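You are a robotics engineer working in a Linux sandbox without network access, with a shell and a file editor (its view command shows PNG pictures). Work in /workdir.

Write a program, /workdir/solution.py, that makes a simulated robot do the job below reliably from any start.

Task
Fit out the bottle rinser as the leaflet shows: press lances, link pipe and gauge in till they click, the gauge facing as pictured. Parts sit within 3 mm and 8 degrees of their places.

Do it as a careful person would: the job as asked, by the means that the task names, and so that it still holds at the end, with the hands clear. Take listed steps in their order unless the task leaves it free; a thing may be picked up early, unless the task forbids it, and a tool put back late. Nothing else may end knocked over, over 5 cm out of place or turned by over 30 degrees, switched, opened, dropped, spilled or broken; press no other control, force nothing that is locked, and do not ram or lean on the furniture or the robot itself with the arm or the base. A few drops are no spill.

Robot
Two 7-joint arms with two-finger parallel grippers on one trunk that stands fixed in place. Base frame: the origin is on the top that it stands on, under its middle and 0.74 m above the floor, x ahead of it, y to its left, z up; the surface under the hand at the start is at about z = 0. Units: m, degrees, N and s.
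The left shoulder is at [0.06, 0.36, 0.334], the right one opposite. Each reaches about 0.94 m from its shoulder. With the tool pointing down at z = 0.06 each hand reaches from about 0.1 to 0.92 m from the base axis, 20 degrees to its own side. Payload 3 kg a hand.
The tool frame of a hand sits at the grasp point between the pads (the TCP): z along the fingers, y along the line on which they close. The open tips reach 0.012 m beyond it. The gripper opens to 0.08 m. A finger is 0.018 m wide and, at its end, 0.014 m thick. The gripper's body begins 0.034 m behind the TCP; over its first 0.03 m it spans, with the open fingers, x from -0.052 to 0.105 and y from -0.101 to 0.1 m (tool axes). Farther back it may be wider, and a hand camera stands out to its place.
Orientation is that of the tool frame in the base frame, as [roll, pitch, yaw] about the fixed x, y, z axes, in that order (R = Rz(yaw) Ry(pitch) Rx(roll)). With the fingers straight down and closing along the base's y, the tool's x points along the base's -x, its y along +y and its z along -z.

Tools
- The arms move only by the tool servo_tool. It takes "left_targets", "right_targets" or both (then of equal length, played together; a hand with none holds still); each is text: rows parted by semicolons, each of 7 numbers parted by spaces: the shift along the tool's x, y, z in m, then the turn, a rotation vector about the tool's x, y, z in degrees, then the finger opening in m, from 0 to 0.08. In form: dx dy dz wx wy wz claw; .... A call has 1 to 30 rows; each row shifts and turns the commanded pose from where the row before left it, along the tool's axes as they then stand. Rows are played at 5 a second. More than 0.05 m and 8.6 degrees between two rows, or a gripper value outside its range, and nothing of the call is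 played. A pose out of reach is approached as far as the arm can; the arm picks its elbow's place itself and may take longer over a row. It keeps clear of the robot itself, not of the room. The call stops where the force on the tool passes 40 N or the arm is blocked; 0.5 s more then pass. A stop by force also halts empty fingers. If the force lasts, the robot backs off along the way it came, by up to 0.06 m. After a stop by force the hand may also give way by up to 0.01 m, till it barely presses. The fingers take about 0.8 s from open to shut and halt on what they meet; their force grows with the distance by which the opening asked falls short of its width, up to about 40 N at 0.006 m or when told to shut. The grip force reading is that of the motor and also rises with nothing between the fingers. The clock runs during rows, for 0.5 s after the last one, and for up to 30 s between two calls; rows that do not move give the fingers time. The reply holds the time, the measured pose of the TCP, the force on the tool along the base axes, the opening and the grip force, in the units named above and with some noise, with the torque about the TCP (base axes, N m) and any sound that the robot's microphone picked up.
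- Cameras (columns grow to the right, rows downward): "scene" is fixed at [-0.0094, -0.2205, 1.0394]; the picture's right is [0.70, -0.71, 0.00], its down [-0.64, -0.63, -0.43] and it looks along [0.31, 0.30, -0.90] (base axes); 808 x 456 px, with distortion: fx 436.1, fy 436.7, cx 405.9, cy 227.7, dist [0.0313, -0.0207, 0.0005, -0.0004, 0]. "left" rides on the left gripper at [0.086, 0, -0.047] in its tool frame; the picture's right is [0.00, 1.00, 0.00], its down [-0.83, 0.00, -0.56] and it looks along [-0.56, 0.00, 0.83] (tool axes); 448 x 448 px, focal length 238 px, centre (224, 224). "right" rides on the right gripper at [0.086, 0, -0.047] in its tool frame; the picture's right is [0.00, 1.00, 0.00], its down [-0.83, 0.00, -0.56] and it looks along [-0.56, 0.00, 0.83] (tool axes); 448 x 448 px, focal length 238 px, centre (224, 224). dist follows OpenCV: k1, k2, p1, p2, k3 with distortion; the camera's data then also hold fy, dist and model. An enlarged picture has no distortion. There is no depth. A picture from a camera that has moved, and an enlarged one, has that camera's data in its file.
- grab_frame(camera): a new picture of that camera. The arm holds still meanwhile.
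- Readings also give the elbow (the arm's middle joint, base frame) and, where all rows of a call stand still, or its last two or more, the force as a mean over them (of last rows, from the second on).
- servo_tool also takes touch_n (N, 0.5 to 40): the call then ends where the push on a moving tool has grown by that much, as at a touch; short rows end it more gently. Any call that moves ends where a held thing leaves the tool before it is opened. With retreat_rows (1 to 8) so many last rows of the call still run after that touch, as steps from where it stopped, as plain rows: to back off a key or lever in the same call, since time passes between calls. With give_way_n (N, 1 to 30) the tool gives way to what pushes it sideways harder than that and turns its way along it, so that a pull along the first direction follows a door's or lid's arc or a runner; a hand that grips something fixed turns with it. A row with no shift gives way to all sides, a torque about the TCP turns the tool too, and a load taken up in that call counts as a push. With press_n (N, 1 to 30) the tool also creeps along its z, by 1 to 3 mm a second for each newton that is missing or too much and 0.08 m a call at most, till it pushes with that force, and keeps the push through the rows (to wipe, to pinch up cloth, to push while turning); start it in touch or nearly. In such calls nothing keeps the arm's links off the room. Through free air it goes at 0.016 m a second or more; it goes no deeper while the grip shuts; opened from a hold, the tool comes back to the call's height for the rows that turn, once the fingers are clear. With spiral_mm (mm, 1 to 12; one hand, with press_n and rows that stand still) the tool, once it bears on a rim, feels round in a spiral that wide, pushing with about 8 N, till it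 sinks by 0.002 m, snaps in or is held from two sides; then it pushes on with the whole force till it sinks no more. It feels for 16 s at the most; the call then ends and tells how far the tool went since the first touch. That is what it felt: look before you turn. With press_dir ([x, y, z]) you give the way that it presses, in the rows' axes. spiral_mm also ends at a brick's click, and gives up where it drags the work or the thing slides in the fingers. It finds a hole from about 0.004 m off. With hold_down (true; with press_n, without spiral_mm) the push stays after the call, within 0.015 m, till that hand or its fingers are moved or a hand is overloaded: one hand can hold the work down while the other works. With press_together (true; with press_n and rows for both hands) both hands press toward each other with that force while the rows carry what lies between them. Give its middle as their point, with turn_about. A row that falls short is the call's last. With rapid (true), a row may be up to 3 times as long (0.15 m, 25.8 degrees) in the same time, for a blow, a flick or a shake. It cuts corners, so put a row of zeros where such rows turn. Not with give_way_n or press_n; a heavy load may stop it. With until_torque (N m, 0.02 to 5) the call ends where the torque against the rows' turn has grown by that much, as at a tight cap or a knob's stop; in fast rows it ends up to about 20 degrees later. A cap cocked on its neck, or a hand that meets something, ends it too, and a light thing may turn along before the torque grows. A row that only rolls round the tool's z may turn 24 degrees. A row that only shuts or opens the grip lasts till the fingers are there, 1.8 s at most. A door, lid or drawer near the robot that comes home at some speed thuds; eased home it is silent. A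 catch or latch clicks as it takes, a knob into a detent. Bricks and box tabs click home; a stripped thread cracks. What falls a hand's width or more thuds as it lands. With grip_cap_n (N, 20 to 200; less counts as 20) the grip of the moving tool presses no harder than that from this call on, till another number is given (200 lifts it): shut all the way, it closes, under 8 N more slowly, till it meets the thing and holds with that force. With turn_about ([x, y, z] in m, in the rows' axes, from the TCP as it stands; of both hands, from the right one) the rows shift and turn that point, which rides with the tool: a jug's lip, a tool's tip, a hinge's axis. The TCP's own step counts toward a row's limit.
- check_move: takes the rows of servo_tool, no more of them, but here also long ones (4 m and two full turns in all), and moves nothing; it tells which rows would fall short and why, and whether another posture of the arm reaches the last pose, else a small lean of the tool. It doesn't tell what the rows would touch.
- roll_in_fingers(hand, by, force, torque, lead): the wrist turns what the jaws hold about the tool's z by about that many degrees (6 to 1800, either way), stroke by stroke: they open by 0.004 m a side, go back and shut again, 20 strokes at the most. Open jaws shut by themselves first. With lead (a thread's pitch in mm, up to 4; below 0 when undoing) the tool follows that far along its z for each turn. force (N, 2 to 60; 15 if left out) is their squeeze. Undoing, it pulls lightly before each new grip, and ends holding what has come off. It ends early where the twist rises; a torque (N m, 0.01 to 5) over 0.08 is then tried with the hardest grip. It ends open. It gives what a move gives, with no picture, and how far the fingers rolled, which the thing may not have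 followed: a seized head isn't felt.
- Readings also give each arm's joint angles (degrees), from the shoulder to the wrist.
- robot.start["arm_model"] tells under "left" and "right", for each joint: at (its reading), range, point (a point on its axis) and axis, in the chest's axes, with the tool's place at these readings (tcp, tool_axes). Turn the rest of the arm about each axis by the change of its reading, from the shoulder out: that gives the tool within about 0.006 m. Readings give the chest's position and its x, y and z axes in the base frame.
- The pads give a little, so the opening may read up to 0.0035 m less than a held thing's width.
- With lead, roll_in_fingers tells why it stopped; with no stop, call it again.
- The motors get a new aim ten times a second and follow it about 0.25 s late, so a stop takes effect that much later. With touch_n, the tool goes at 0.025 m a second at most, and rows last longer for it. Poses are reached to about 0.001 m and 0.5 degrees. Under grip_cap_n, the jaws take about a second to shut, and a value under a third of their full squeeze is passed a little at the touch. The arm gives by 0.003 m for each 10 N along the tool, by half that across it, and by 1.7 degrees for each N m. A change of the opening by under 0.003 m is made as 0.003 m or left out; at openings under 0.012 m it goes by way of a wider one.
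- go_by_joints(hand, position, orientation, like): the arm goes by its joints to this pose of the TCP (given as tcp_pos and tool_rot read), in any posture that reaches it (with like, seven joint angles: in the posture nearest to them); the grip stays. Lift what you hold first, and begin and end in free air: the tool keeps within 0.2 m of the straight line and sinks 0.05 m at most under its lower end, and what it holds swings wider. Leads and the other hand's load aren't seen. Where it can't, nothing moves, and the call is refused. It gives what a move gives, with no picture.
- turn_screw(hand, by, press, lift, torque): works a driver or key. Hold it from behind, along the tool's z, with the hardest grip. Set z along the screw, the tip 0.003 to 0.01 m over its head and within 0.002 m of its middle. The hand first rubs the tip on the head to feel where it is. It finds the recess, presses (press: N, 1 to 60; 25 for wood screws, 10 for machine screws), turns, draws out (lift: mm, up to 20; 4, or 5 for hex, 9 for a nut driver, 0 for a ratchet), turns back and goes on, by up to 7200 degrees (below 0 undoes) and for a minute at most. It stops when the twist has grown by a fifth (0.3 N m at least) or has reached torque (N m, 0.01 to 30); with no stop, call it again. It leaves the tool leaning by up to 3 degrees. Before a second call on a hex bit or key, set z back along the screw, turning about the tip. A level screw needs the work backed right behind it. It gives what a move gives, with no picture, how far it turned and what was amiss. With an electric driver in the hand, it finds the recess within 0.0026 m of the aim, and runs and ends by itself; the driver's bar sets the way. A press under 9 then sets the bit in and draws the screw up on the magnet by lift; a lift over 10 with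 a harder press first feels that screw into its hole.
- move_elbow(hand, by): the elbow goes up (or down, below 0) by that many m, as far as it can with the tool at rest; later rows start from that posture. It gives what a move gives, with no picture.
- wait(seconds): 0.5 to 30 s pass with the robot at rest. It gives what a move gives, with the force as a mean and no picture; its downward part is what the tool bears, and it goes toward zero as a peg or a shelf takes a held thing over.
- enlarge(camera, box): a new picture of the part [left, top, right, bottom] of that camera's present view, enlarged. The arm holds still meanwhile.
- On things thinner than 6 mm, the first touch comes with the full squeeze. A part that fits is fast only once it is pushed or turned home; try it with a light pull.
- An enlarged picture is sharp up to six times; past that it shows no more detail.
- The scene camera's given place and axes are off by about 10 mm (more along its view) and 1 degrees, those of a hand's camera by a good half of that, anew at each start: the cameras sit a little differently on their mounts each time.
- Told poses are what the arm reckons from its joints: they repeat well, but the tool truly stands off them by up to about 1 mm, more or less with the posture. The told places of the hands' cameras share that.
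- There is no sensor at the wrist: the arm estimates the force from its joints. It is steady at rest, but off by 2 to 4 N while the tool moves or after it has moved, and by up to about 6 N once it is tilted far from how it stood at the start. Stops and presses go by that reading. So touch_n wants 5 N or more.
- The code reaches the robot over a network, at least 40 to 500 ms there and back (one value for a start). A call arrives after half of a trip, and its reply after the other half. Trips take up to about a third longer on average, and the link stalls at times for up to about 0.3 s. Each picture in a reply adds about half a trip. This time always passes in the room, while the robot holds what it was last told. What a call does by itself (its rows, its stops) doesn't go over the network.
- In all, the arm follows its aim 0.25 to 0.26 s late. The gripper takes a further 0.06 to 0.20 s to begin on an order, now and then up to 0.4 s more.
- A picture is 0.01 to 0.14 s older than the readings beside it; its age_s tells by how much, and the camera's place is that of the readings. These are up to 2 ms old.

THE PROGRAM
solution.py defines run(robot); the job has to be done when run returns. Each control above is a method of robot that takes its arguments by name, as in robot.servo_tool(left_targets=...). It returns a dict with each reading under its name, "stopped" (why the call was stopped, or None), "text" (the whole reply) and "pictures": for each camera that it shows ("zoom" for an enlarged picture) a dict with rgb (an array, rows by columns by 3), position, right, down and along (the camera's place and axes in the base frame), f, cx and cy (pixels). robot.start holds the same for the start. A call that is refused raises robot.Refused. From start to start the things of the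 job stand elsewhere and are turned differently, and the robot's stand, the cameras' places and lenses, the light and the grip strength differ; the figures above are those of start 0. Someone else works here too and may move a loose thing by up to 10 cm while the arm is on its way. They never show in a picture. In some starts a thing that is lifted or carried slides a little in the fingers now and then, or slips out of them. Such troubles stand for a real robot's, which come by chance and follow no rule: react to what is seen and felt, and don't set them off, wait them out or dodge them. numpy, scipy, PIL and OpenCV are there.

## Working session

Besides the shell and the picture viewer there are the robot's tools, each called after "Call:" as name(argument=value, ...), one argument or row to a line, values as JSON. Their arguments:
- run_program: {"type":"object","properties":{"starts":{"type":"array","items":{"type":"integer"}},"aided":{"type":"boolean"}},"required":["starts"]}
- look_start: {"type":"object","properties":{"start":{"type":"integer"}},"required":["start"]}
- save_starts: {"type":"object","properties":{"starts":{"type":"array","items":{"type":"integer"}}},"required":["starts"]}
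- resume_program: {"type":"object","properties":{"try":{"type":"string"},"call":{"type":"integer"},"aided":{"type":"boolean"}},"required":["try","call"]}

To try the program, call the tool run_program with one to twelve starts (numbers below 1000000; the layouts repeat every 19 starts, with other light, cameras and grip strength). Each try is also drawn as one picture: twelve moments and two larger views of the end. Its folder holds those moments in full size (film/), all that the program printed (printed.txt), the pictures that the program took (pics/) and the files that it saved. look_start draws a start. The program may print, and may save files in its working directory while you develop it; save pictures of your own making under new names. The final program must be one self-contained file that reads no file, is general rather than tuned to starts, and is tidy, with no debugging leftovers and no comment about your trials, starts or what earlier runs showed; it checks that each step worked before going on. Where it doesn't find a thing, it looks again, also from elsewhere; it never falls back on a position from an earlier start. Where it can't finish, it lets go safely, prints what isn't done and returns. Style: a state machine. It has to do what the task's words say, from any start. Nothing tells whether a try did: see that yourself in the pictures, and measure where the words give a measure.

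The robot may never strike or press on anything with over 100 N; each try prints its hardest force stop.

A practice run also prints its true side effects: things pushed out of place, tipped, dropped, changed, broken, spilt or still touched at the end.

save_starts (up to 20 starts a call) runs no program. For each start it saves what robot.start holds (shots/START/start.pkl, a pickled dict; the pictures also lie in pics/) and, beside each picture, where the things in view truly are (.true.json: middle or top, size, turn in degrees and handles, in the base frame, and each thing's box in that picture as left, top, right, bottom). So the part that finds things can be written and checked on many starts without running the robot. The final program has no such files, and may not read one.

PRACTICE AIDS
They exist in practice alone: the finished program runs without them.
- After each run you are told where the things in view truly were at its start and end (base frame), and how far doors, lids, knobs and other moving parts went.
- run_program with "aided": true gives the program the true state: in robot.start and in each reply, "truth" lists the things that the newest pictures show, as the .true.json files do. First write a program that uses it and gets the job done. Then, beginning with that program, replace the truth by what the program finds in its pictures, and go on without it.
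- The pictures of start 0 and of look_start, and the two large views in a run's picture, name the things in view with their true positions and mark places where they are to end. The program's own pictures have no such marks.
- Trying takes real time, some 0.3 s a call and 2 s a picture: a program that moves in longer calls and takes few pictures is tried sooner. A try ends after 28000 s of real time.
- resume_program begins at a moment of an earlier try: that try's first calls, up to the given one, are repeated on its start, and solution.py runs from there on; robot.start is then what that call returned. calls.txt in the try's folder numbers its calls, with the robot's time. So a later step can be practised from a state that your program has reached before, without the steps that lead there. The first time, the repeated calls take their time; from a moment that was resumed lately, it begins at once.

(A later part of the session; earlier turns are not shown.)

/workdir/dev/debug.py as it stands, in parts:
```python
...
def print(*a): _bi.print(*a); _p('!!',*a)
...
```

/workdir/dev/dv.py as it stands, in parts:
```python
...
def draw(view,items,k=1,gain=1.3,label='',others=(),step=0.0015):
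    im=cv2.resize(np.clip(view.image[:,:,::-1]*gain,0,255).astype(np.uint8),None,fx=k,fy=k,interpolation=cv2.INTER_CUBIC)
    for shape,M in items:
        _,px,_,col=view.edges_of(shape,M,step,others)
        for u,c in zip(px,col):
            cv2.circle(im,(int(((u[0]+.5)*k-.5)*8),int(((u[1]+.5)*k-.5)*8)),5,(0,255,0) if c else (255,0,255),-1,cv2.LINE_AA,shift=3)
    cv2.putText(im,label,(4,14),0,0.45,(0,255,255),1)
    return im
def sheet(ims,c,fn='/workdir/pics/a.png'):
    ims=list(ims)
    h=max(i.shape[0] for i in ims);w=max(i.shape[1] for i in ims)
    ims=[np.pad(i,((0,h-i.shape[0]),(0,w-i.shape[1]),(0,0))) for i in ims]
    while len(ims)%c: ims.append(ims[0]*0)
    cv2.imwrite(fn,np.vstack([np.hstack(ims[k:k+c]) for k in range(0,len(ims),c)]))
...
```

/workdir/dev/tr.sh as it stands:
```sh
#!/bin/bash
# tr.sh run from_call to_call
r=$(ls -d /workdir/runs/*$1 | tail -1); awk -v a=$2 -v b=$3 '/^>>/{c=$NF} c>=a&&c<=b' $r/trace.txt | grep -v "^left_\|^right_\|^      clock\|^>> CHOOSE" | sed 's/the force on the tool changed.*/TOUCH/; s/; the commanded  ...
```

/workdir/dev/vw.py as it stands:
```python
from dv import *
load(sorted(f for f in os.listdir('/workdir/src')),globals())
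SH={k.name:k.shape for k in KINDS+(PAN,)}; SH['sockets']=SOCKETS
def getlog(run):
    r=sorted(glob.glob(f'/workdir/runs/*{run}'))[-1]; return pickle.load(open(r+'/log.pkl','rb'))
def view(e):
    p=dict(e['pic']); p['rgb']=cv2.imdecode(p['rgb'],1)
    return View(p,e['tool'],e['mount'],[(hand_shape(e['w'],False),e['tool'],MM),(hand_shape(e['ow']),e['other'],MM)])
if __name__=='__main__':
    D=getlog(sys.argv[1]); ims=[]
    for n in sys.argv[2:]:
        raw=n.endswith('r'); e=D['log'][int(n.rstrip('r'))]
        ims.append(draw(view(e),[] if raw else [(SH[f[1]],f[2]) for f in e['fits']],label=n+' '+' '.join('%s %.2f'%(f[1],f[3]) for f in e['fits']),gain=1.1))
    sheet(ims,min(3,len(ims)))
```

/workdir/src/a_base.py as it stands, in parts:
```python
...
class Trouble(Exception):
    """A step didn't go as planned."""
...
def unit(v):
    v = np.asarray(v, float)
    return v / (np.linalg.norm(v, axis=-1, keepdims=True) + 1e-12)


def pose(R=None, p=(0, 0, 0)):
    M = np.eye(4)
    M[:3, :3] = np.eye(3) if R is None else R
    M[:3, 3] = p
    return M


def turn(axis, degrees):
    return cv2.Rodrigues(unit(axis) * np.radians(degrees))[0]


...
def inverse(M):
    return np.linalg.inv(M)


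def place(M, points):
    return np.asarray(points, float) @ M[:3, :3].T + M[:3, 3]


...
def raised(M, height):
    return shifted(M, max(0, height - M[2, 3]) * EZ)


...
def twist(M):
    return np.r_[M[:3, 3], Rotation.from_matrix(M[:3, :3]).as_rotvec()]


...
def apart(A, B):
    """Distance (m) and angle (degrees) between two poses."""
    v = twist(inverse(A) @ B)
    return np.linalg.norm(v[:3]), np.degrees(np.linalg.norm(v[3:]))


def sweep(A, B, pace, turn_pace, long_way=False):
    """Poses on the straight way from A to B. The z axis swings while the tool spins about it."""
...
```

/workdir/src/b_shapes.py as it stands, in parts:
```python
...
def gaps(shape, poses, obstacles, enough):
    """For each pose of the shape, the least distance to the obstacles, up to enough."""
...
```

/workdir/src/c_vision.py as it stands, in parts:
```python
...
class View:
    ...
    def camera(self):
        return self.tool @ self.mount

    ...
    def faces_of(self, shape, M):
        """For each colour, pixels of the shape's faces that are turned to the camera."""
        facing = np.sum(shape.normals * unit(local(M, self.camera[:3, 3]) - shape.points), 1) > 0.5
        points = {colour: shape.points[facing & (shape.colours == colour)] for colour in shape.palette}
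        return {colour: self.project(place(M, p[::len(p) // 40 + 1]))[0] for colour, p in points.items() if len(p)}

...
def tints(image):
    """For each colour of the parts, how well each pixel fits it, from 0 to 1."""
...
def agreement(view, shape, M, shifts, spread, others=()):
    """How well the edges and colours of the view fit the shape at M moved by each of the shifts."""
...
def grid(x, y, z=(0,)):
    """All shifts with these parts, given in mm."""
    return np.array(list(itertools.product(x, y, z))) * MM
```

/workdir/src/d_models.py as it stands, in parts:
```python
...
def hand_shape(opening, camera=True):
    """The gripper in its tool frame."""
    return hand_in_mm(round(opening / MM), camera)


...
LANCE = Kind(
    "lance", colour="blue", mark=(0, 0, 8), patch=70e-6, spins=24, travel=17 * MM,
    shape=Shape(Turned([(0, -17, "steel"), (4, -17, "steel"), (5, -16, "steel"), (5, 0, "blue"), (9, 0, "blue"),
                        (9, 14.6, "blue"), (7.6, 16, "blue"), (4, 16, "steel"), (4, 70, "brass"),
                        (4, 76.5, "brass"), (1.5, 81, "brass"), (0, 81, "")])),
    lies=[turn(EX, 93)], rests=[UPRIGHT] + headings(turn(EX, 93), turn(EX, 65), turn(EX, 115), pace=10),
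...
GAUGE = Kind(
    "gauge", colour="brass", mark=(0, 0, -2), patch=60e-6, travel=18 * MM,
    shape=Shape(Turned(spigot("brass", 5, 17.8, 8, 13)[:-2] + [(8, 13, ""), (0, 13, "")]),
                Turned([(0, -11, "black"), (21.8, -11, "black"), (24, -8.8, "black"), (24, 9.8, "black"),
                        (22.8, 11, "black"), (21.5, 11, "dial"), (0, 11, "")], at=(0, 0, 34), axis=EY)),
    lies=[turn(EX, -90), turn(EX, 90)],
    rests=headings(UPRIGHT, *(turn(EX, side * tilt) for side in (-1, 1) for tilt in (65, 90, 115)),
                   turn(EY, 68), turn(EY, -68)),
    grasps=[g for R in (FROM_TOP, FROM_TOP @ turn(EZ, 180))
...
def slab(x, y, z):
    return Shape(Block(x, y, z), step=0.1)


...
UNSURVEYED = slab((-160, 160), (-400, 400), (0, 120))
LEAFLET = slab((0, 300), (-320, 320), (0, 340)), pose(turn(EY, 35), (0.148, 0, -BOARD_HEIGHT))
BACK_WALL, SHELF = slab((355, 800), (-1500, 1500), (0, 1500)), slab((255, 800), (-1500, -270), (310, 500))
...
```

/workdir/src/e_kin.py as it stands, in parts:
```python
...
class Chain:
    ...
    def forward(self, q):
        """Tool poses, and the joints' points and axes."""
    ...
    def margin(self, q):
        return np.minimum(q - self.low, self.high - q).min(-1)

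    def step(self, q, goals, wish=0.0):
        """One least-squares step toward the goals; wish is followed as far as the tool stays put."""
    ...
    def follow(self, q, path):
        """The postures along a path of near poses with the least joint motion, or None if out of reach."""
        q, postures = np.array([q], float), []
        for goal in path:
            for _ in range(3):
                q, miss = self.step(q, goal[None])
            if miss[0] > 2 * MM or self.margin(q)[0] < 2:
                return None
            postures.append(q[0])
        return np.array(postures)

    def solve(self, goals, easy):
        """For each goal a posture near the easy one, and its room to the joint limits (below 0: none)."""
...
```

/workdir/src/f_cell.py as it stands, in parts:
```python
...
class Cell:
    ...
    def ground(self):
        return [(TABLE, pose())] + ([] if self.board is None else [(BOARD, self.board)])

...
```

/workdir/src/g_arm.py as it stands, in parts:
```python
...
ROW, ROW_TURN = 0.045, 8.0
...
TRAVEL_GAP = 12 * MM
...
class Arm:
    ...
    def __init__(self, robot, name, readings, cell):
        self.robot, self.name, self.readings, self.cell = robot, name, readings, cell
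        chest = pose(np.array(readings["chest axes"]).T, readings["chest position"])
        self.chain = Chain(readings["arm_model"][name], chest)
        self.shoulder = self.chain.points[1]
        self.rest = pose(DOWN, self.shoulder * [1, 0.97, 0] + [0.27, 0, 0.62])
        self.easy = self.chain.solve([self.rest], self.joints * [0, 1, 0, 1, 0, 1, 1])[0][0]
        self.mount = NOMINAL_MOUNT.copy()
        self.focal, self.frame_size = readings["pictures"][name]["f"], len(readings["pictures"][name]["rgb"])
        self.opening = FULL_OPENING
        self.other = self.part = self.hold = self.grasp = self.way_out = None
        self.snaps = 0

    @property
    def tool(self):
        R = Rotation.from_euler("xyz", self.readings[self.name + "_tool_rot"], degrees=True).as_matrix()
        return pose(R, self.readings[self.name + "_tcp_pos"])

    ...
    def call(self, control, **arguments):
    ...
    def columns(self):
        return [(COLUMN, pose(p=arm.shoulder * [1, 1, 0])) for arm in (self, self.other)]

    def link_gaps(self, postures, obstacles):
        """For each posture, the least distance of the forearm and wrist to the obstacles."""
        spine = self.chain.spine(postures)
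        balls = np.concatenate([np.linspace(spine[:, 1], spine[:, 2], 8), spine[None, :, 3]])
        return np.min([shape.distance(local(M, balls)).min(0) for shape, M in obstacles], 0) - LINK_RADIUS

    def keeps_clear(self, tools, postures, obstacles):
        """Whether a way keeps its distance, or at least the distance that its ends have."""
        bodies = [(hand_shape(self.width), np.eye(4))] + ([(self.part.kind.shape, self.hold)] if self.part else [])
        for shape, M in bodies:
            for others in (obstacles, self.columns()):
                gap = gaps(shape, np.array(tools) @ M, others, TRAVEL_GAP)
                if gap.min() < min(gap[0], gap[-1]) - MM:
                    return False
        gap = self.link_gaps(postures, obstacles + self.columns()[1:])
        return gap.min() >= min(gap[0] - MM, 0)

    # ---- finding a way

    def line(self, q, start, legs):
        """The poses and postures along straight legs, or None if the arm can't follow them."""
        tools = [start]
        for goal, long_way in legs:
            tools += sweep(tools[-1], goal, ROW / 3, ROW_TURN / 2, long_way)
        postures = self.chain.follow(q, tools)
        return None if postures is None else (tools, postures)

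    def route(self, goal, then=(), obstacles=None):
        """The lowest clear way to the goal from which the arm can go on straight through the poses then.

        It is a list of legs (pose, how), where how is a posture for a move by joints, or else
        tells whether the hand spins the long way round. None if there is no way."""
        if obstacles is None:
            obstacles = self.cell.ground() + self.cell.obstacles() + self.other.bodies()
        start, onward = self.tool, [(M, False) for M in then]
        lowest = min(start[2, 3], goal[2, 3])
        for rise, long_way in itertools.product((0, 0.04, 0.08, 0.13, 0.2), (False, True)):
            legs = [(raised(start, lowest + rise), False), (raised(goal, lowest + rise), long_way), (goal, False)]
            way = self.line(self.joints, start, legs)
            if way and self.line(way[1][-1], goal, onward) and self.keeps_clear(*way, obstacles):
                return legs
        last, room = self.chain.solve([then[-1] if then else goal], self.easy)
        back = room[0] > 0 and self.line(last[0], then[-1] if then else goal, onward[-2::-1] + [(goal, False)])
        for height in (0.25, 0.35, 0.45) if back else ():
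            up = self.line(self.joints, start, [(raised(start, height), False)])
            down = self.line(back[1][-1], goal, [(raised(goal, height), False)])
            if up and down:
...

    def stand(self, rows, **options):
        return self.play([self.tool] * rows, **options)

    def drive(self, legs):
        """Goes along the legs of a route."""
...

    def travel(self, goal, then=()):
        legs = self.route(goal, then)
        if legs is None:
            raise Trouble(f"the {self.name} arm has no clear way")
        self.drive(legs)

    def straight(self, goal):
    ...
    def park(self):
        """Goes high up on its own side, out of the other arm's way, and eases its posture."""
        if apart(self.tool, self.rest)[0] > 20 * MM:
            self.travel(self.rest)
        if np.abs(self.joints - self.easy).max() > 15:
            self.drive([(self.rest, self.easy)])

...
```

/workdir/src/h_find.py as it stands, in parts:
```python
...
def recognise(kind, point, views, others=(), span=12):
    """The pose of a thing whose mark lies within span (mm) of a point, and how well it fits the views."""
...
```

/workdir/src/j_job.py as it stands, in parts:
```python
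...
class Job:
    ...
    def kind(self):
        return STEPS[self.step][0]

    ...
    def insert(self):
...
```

View /workdir/pics/a.png

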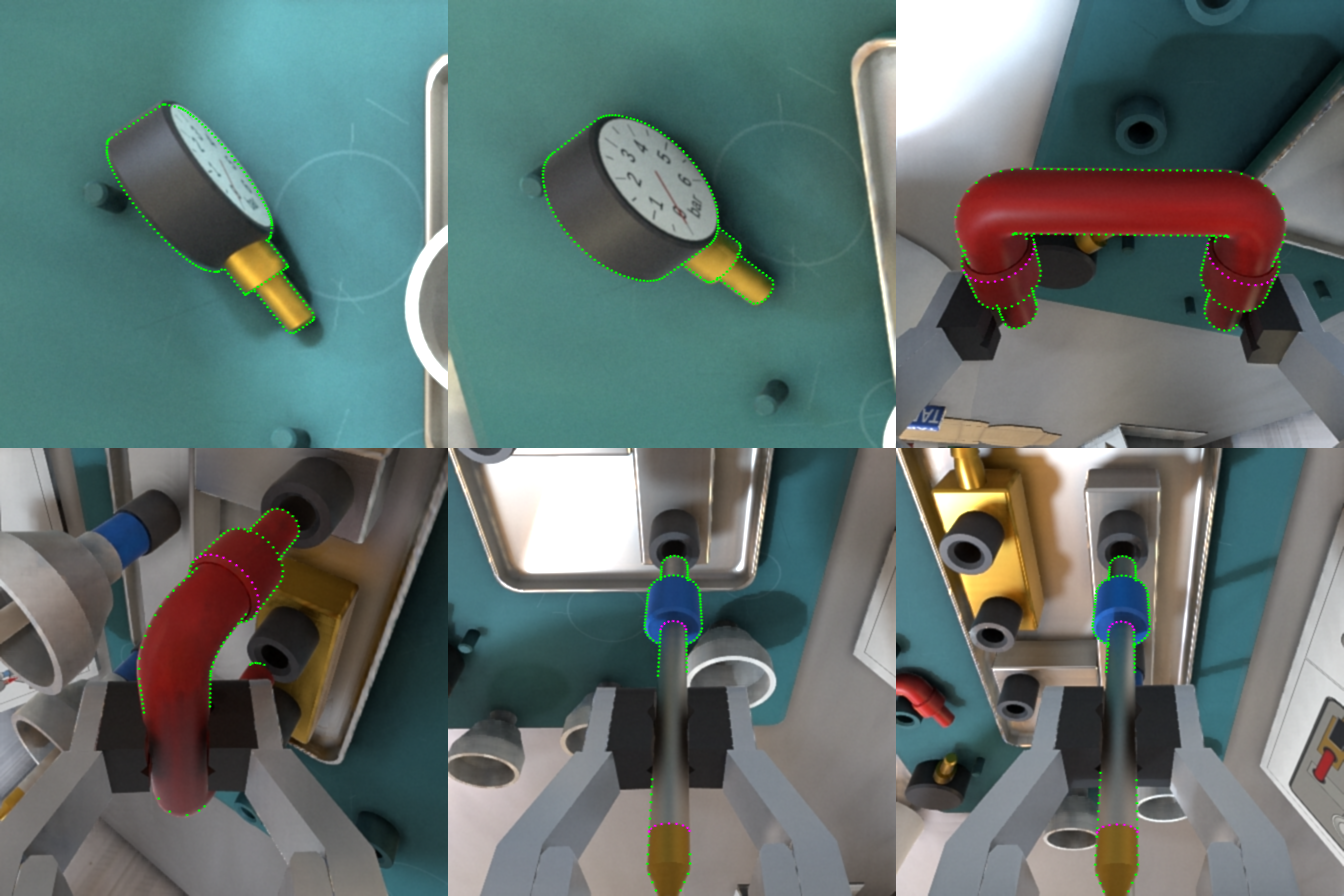

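```bash
cd /workdir && sed -i 's/shape=Shape(Turned(\[(0, -17, "steel"), (4, -17, "steel"), (5, -16, "steel")/shape=Shape(Turned([(0, -18, "steel"), (4, -18, "steel"), (5, -17, "steel")/; s/(9, 14.6, "blue"), (7.6, 16, "blue"), (4, 16, "steel"), (4, 70, "brass")/(9, 14.8, "blue"), (7.6, 16.2, "blue"), (4, 16.2, "steel"), (4, 70.2, "brass")/; s/(4, 76.5, "brass"), (1.5, 81, "brass")/(4, 76.2, "brass"), (1.2, 81, "brass")/; s/spins=24, travel=17 \* MM/spins=24, travel=18 * MM/' src/d_models.py && cd dev && cat > g5.py <<'E'
from vw import *
D=getlog('010_start15'); V=[view(D['log'][n]) for n in(92,93)]
f=D['log'][92]['fits'][0]; M,s=recognise(GAUGE,place(f[2],np.array(GAUGE.mark)*MM),V[:2],span=6)
flip=pose(turn(EZ,180)); F=fit(GAUGE.shape,M@flip,V,FINE)[0]
for X in(M,F):
    for v in V: print({str(c):(len(p),round(float(v.tints[c][p[:,1].astype(int),p[:,0].astype(int)].mean()),2)) for c,p in v.faces_of(GAUGE.shape,X).items()},X[:3,1]@unit(v.camera[:3,3]-X[:3,3]),agreement(v,GAUGE.shape,X,grid(*[(-1,0,1)]*3),.0005).max())
sheet([draw(v,[(GAUGE.shape,F)],gain=1.5) for v in V]+[np.dstack([V[1].tints[c] for c in('black','dial','teal')]).__mul__(255).astype(np.uint8)],3)
E
python g5.py
```

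```text
{'black': (38, 0.99), 'brass': (23, 0.89)} -0.24198016132525663 0.8444964
{'black': (39, 0.73), 'brass': (36, 0.91)} -0.4983004076560848 0.7396799
{'black': (38, 1.0), 'brass': (24, 0.73)} 0.2436256637575647 0.8436297
{'black': (32, 1.0), 'brass': (39, 0.92), 'dial': (37, 0.96)} 0.5034354382865558 0.83974993
```

View /workdir/pics/a.png

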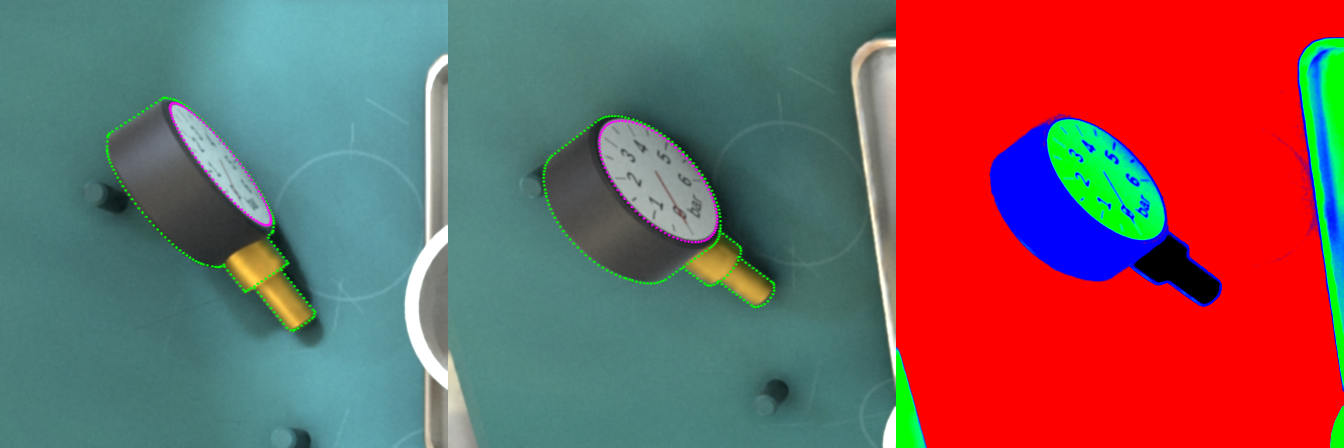

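```bash
cd /workdir && python - <<'E'
s=open('src/d_models.py').read()
s=s.replace('''for tilt in (65, 90, 115)),
                   turn(EY, 68), turn(EY, -68)),''','''for tilt in (65, 90, 115)),
                   turn(EY, 68)),''')
s=s.replace('LEAFLET = slab((0, 300), (-320, 320), (0, 340))','LEAFLET = slab((0, 300), (-900, 320), (0, 340))')
open('src/d_models.py','w').write(s)

s=open('src/e_kin.py').read()
s=s.replace('''        q, postures = np.array([q], float), []
        for goal in path:''','''        least, q, postures = min(2, self.margin(q) - 0.3), np.array([q], float), []
        for goal in path:''').replace("self.margin(q)[0] < 2:","self.margin(q)[0] < least:")
open('src/e_kin.py','w').write(s)

s=open('src/g_arm.py').read()
a=s.index('    def keeps_clear'); b=s.index('    def stand(')
s=s[:a]+'''    def keeps_clear(self, tools, postures, obstacles):
        """Whether a way keeps its distance from the obstacles; near its ends it may be as close as they are."""
        gap = self.link_gaps(postures, obstacles)
        if gap.min() < min(gap[0] - MM, 0):
            return False
        tools = np.array(tools)
        run = np.r_[0, np.cumsum([d + 0.15 * np.radians(a) for d, a in map(apart, tools, tools[1:])])]
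        bodies = [(hand_shape(self.width), np.eye(4))] + ([(self.part.kind.shape, self.hold)] if self.part else [])
        for (shape, M), (others, widening) in itertools.product(bodies, ((obstacles, 0.1), (self.columns(), 0))):
            gap = gaps(shape, tools @ M, others, TRAVEL_GAP)
            needed = np.minimum(gap[0] + widening * (run - 0.05).clip(0), gap[-1] + widening * (run[-1] - run - 0.05).clip(0))
            if gap[-1] < 0 or np.any(gap < needed.clip(None, TRAVEL_GAP) - MM):
                return False
        return True

    # ---- finding a way

    def line(self, q, start, legs):
        """The poses and postures along straight legs, or None if the arm can't follow them."""
        tools = [start]
        for goal, long_way in legs:
            tools += sweep(tools[-1], goal, ROW / 3, ROW_TURN / 2, long_way)
        postures = self.chain.follow(q, tools)
        return None if postures is None else (tools, postures)

    def landing(self, poses):
        """An easy posture at the first pose from which the arm goes on through the others, or None."""
        deepest = poses[:2][-1]
        (q,), (room,) = self.chain.solve([deepest], self.easy)
        back = room > 0 and self.line(q, deepest, [(poses[0], False)])
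        return back[1][-1] if back and self.line(q, deepest, [(M, False) for M in poses[2:]]) else None

    def straight_ways(self, goal, then, room):
        """Ways up, across and down that leave the joints so much room at the goal, lowest first."""
        lowest = min(self.tool[2, 3], goal[2, 3])
        for rise, long_way in itertools.product((0, 0.04, 0.08, 0.13, 0.2), (False, True)):
            legs = [(raised(self.tool, lowest + rise), False), (raised(goal, lowest + rise), long_way), (goal, False)]
            way = self.line(self.joints, self.tool, legs)
            onward = way and self.line(way[1][-1], goal, [(M, False) for M in then])
            if onward and self.chain.margin(onward[1]).min() >= room:
                yield legs, *way

    def swinging_ways(self, goal, landing, detours):
        """Ways up, then by the joints, directly or through a posture chosen by chance, and down."""
        ups, downs = ([way for height in (0.22, 0.3, 0.4, 0.15, 0) if (way := self.line(q, M, [(raised(M, height), False)]))]
                      for q, M in ((self.joints, self.tool), (landing, goal)))
        for k in range(len(ups) + detours if ups and downs else 0):
            up, down = ups[k % len(ups)], downs[k % len(downs)]
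            stops = np.array([up[1][-1], down[1][-1]])
            if k >= len(ups):
                via = (stops.sum(0) + self.easy) / 3 + self.chance.normal(0, 20, 7)
                stops = np.insert(stops, 1, via.clip(self.chain.low + 8, self.chain.high - 8), 0)
            swing = np.vstack([np.linspace(a, b, 30) for a, b in zip(stops, stops[1:])])
            legs = [(up[0][-1], False), *zip(self.chain.forward(stops[1:-1])[0], stops[1:-1]),
                    (down[0][-1], stops[-1]), (goal, False)]
            yield legs, [*up[0], *self.chain.forward(swing)[0], *down[0][::-1]], np.vstack([up[1], swing, down[1][::-1]])

    def shortcoming(self, legs):
        """Why the robot says that the arm would fall short on these straight legs, if it does."""
        path = [self.tool]
        for goal, long_way in legs:
            path += sweep(path[-1], goal, 0.15, 45, long_way)
        reply = self.call("check_move", **{self.name + "_targets": "; ".join(self.rows(path[1:]))})
        return reply.get(self.name + " hand would fall short", "")

    def route(self, goal, then=(), detours=8):
        """A clear way to the goal from which the arm can go on straight through the poses then.

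        It is a list of legs (pose, how), where how is a posture for a move by joints, or else
        tells whether the hand spins the long way round. None if there is no way."""
        obstacles = self.cell.ground() + self.cell.obstacles() + self.other.bodies()
        landing, last = self.landing([goal, *then]), [(M, False) for M in then[:1]]
        if then and "no clear posture" in self.shortcoming([(goal, False)] + last):
            return None
        room = 0 if landing is None else min(10, self.chain.margin(landing) - 5)
        for legs, *way in self.straight_ways(goal, then, room):
            if self.keeps_clear(*way, obstacles) and not self.shortcoming(legs + last):
                return legs
        for legs, *way in () if landing is None else self.swinging_ways(goal, landing, detours):
            if self.keeps_clear(*way, obstacles):
                return legs
        return None

    # ---- moving

    def rows(self, path):
        steps = [twist(inverse(A) @ B) for A, B in zip([self.tool] + path, path)]
        return [" ".join(f"{v:.5f}" for v in (*step[:3], *np.degrees(step[3:]), self.opening)) for step in steps]

    def play(self, path, **options):
        """Servos through the poses; tells why it stopped, if it did."""
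        rows = self.rows(path)
        for first in range(0, len(rows), 30):
            reply = self.call("servo_tool", **{self.name + "_targets": "; ".join(rows[first:first + 30])}, **options)
            if reply["stopped"]:
                return reply["stopped"]
        return None

'''+s[b:]
s=s.replace('''    def travel(self, goal, then=()):
        legs = self.route(goal, then)
        if legs is None:
            raise Trouble(f"the {self.name} arm has no clear way")
        self.drive(legs)
''','''    def go(self, goal, then=(), detours=8):
        """Goes to the goal if there is a clear way; tells whether there was."""
        legs = self.route(goal, then, detours)
        if legs:
            self.drive(legs)
        return bool(legs)
''')
s=s.replace('''        if apart(self.tool, self.rest)[0] > 20 * MM:
            self.travel(self.rest)
''','''        if apart(self.tool, self.rest)[0] > 20 * MM and not self.go(self.rest, detours=200):
            raise Trouble(f"the {self.name} arm has no clear way up")
''')
s=s.replace('''        self.snaps = 0

''','''        self.snaps, self.chance = 0, np.random.default_rng(0)

''')
open('src/g_arm.py','w').write(s)
E
grep -n "travel(\|\.route(" src/*.py
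```

```text
src/g_arm.py:189:        legs = self.route(goal, then, detours)
src/h_find.py:104:        arm.travel(station)
src/h_find.py:113:        arm.travel(station)
src/j_job.py:55:            arm.travel(arm.viewpoint(np.array([0.36, side, 0]), 0.45, 0, lean))
src/j_job.py:74:                legs = count < 5 and arm.route(arm.viewpoint(cell.pan[:3, 3], 0.22, inward * heading, lean))
src/j_job.py:117:            legs = self.arm.route(backed(pick.tool, STAND_OFF), then=[pick.tool, shifted(pick.tool, LIFT * EZ)])
src/j_job.py:164:            legs = arm.route(shifted(tool, (self.kind.travel + HOVER) * EZ), then=[tool, backed(tool, STAND_OFF)])
src/j_job.py:180:                legs = giver.route(meeting, then=[backed(meeting, STAND_OFF)])
src/j_job.py:181:                if legs and taker.route(backed(tool, STAND_OFF), [tool], self.cell.obstacles() + there):
src/j_job.py:184:                    taker.travel(backed(tool, STAND_OFF), then=[tool])
src/j_job.py:208:            legs = arm.route(shifted(tool, 20 * MM * EZ), then=[tool, backed(tool, STAND_OFF)])
```

```bash
cd /workdir && dev/tr.sh 010_start0 0 8 | grep -v "^call"; grep -h locate_sockets runs/010_start[1-9]*/trace.txt | awk '{print $4}' | sort -n | head -20 | tr '\n' ' '
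```

```text
>> WITHDRAW step None right call 0
>> FIND_PAN step None right call 2
recognise rinser pan v[1] 0.65 [328.04 4.36 26.37] 
>> CALIBRATE step None right call 5
locate_sockets sockets v[2] 0.72 moved [0.11 1.34 7.69] [-0.2 0.11 -0.29] 
locate_sockets sockets v[3] 0.82 moved [-4.03 1.43 5.43] [-0.15 0.13 -0.42] 
locate_sockets sockets v[4] 0.80 moved [ 3.96 -4.65 0.28] [-0.11 0.04 0.02] 
locate_sockets sockets v[5] 0.82 moved [ 0.04 0.13 -0.12] [ 0.16 -0.01 -0.11] 
locate_sockets sockets v[6] 0.81 moved [ 0.06 0.01 -0.21] [ 0. -0. -0.03] 
locate_sockets sockets v[7] 0.78 moved [ 0.32 -0.14 -0.07] [0.01 0.25 0.14] 
locate_sockets sockets v[8] 0.75 moved [ 7.92 7.68 -7.57] [ 0.27 -0.43 -0.27] 
locate_sockets sockets v[9] 0.45 moved [ 16.57 8.7 -11.08] [-1.24 -3.3 -0.63] 
locate_sockets sockets v[10] 0.42 moved [ 13.24 -13.47 -9.64] [ 0.11 1.58 -0.31] 
locate_sockets sockets v[11] 0.58 moved [ -3.11 -14.32 -5.68] [-0.6 1.03 -0.23] 
locate_sockets sockets v[12] 0.78 moved [-3.48 12.43 -3.18] [ 0.48 0.38 -0.16] 
locate_sockets sockets v[13] 0.81 moved [-0.71 0.09 -0.26] [0.01 0.14 0.01] 
locate_sockets sockets v[14] 0.79 moved [-0.71 0.12 -0.39] [-0.09 -0.38 -0.03] 
locate_sockets sockets v[15] 0.80 moved [-0.25 0.52 0.1 ] [ 0. -0.07 -0.01] 
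cpu 9
0.77 0.77 0.77 0.78 0.78 0.78 0.78 0.79 0.80 0.80 0.80 0.80 0.80 0.80 0.81 0.81 0.81 0.82 0.82 0.82 
```

```bash
cd /workdir && grep -h "recognise rinser pan" runs/0*/trace.txt | awk '{print $5}' | tr '\n' ' '; echo; for r in runs/009* runs/010*; do awk '/^>> INSERT/{f=1;next} f&&/call/{printf "%s ", ($0~/force on the tool changed/)?"T":"-"; f=0}' $r/trace.txt; echo; done; grep -h "recognise" runs/009*/trace.txt runs/010*/trace.txt | grep -v pan | awk '{for(i=1;i<=NF;i++) if($i~/^0\.[0-9][0-9]$/){print $2,$i; break}}' | sort | awk '{a[$1]=a[$1]" "$2} END{for(k in a) print k,a[k]}' | sed 's/ 0\./ /g' | cut -c1-420
```

```text
0.77 0.65 0.79 0.74 0.75 0.72 0.78 0.78 0.70 
T T T T T T T T 
T T T T T T 
T T T T T T T T 
T T T T T T T 
T T T T T T T T 
T T T T T T T - 
T T T T 
T T T T T T T T 
T T T T T T T 
gauge  25 25 29 33 34 34 36 43 45 46 47 48 49 51 52 53 53 53 53 54 55 57 57 57 58 58 59 59 62 69 70 71 72 73 74 75 78 78 79 79 80 81 82 83 83 83 85 87
link  72 74 74 76 78 79 81 81 82 84 85 86 87 88 88 90 91 92
lance  58 59 61 63 63 63 64 65 65 65 66 66 67 67 67 67 67 68 68 69 69 69 69 70 70 71 71 71 72 72 80 80 81 82 82 82 82 83 83 83 83 83 84 84 84 85 85 85 85 85 86 86 86 86 86 87 87 87 88 89
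neck  30 31 33 34 34 36 37 40 42 43 44 45 48 49 49 50 51 53 54 54 54 55 57 58 58 60 62 62 62 62 64 64 66 66 67 70 75 78 80 82 82 82 83 83 84 85 86 86 88 88 88 88 88 88 89 89 90 90 90 91 91 91 91 92 92 92 92 92 93 93 93 94 94 94 94 95 95 95 95 95 95 95 95 95 95 95 95 96 96 96 96 96
```

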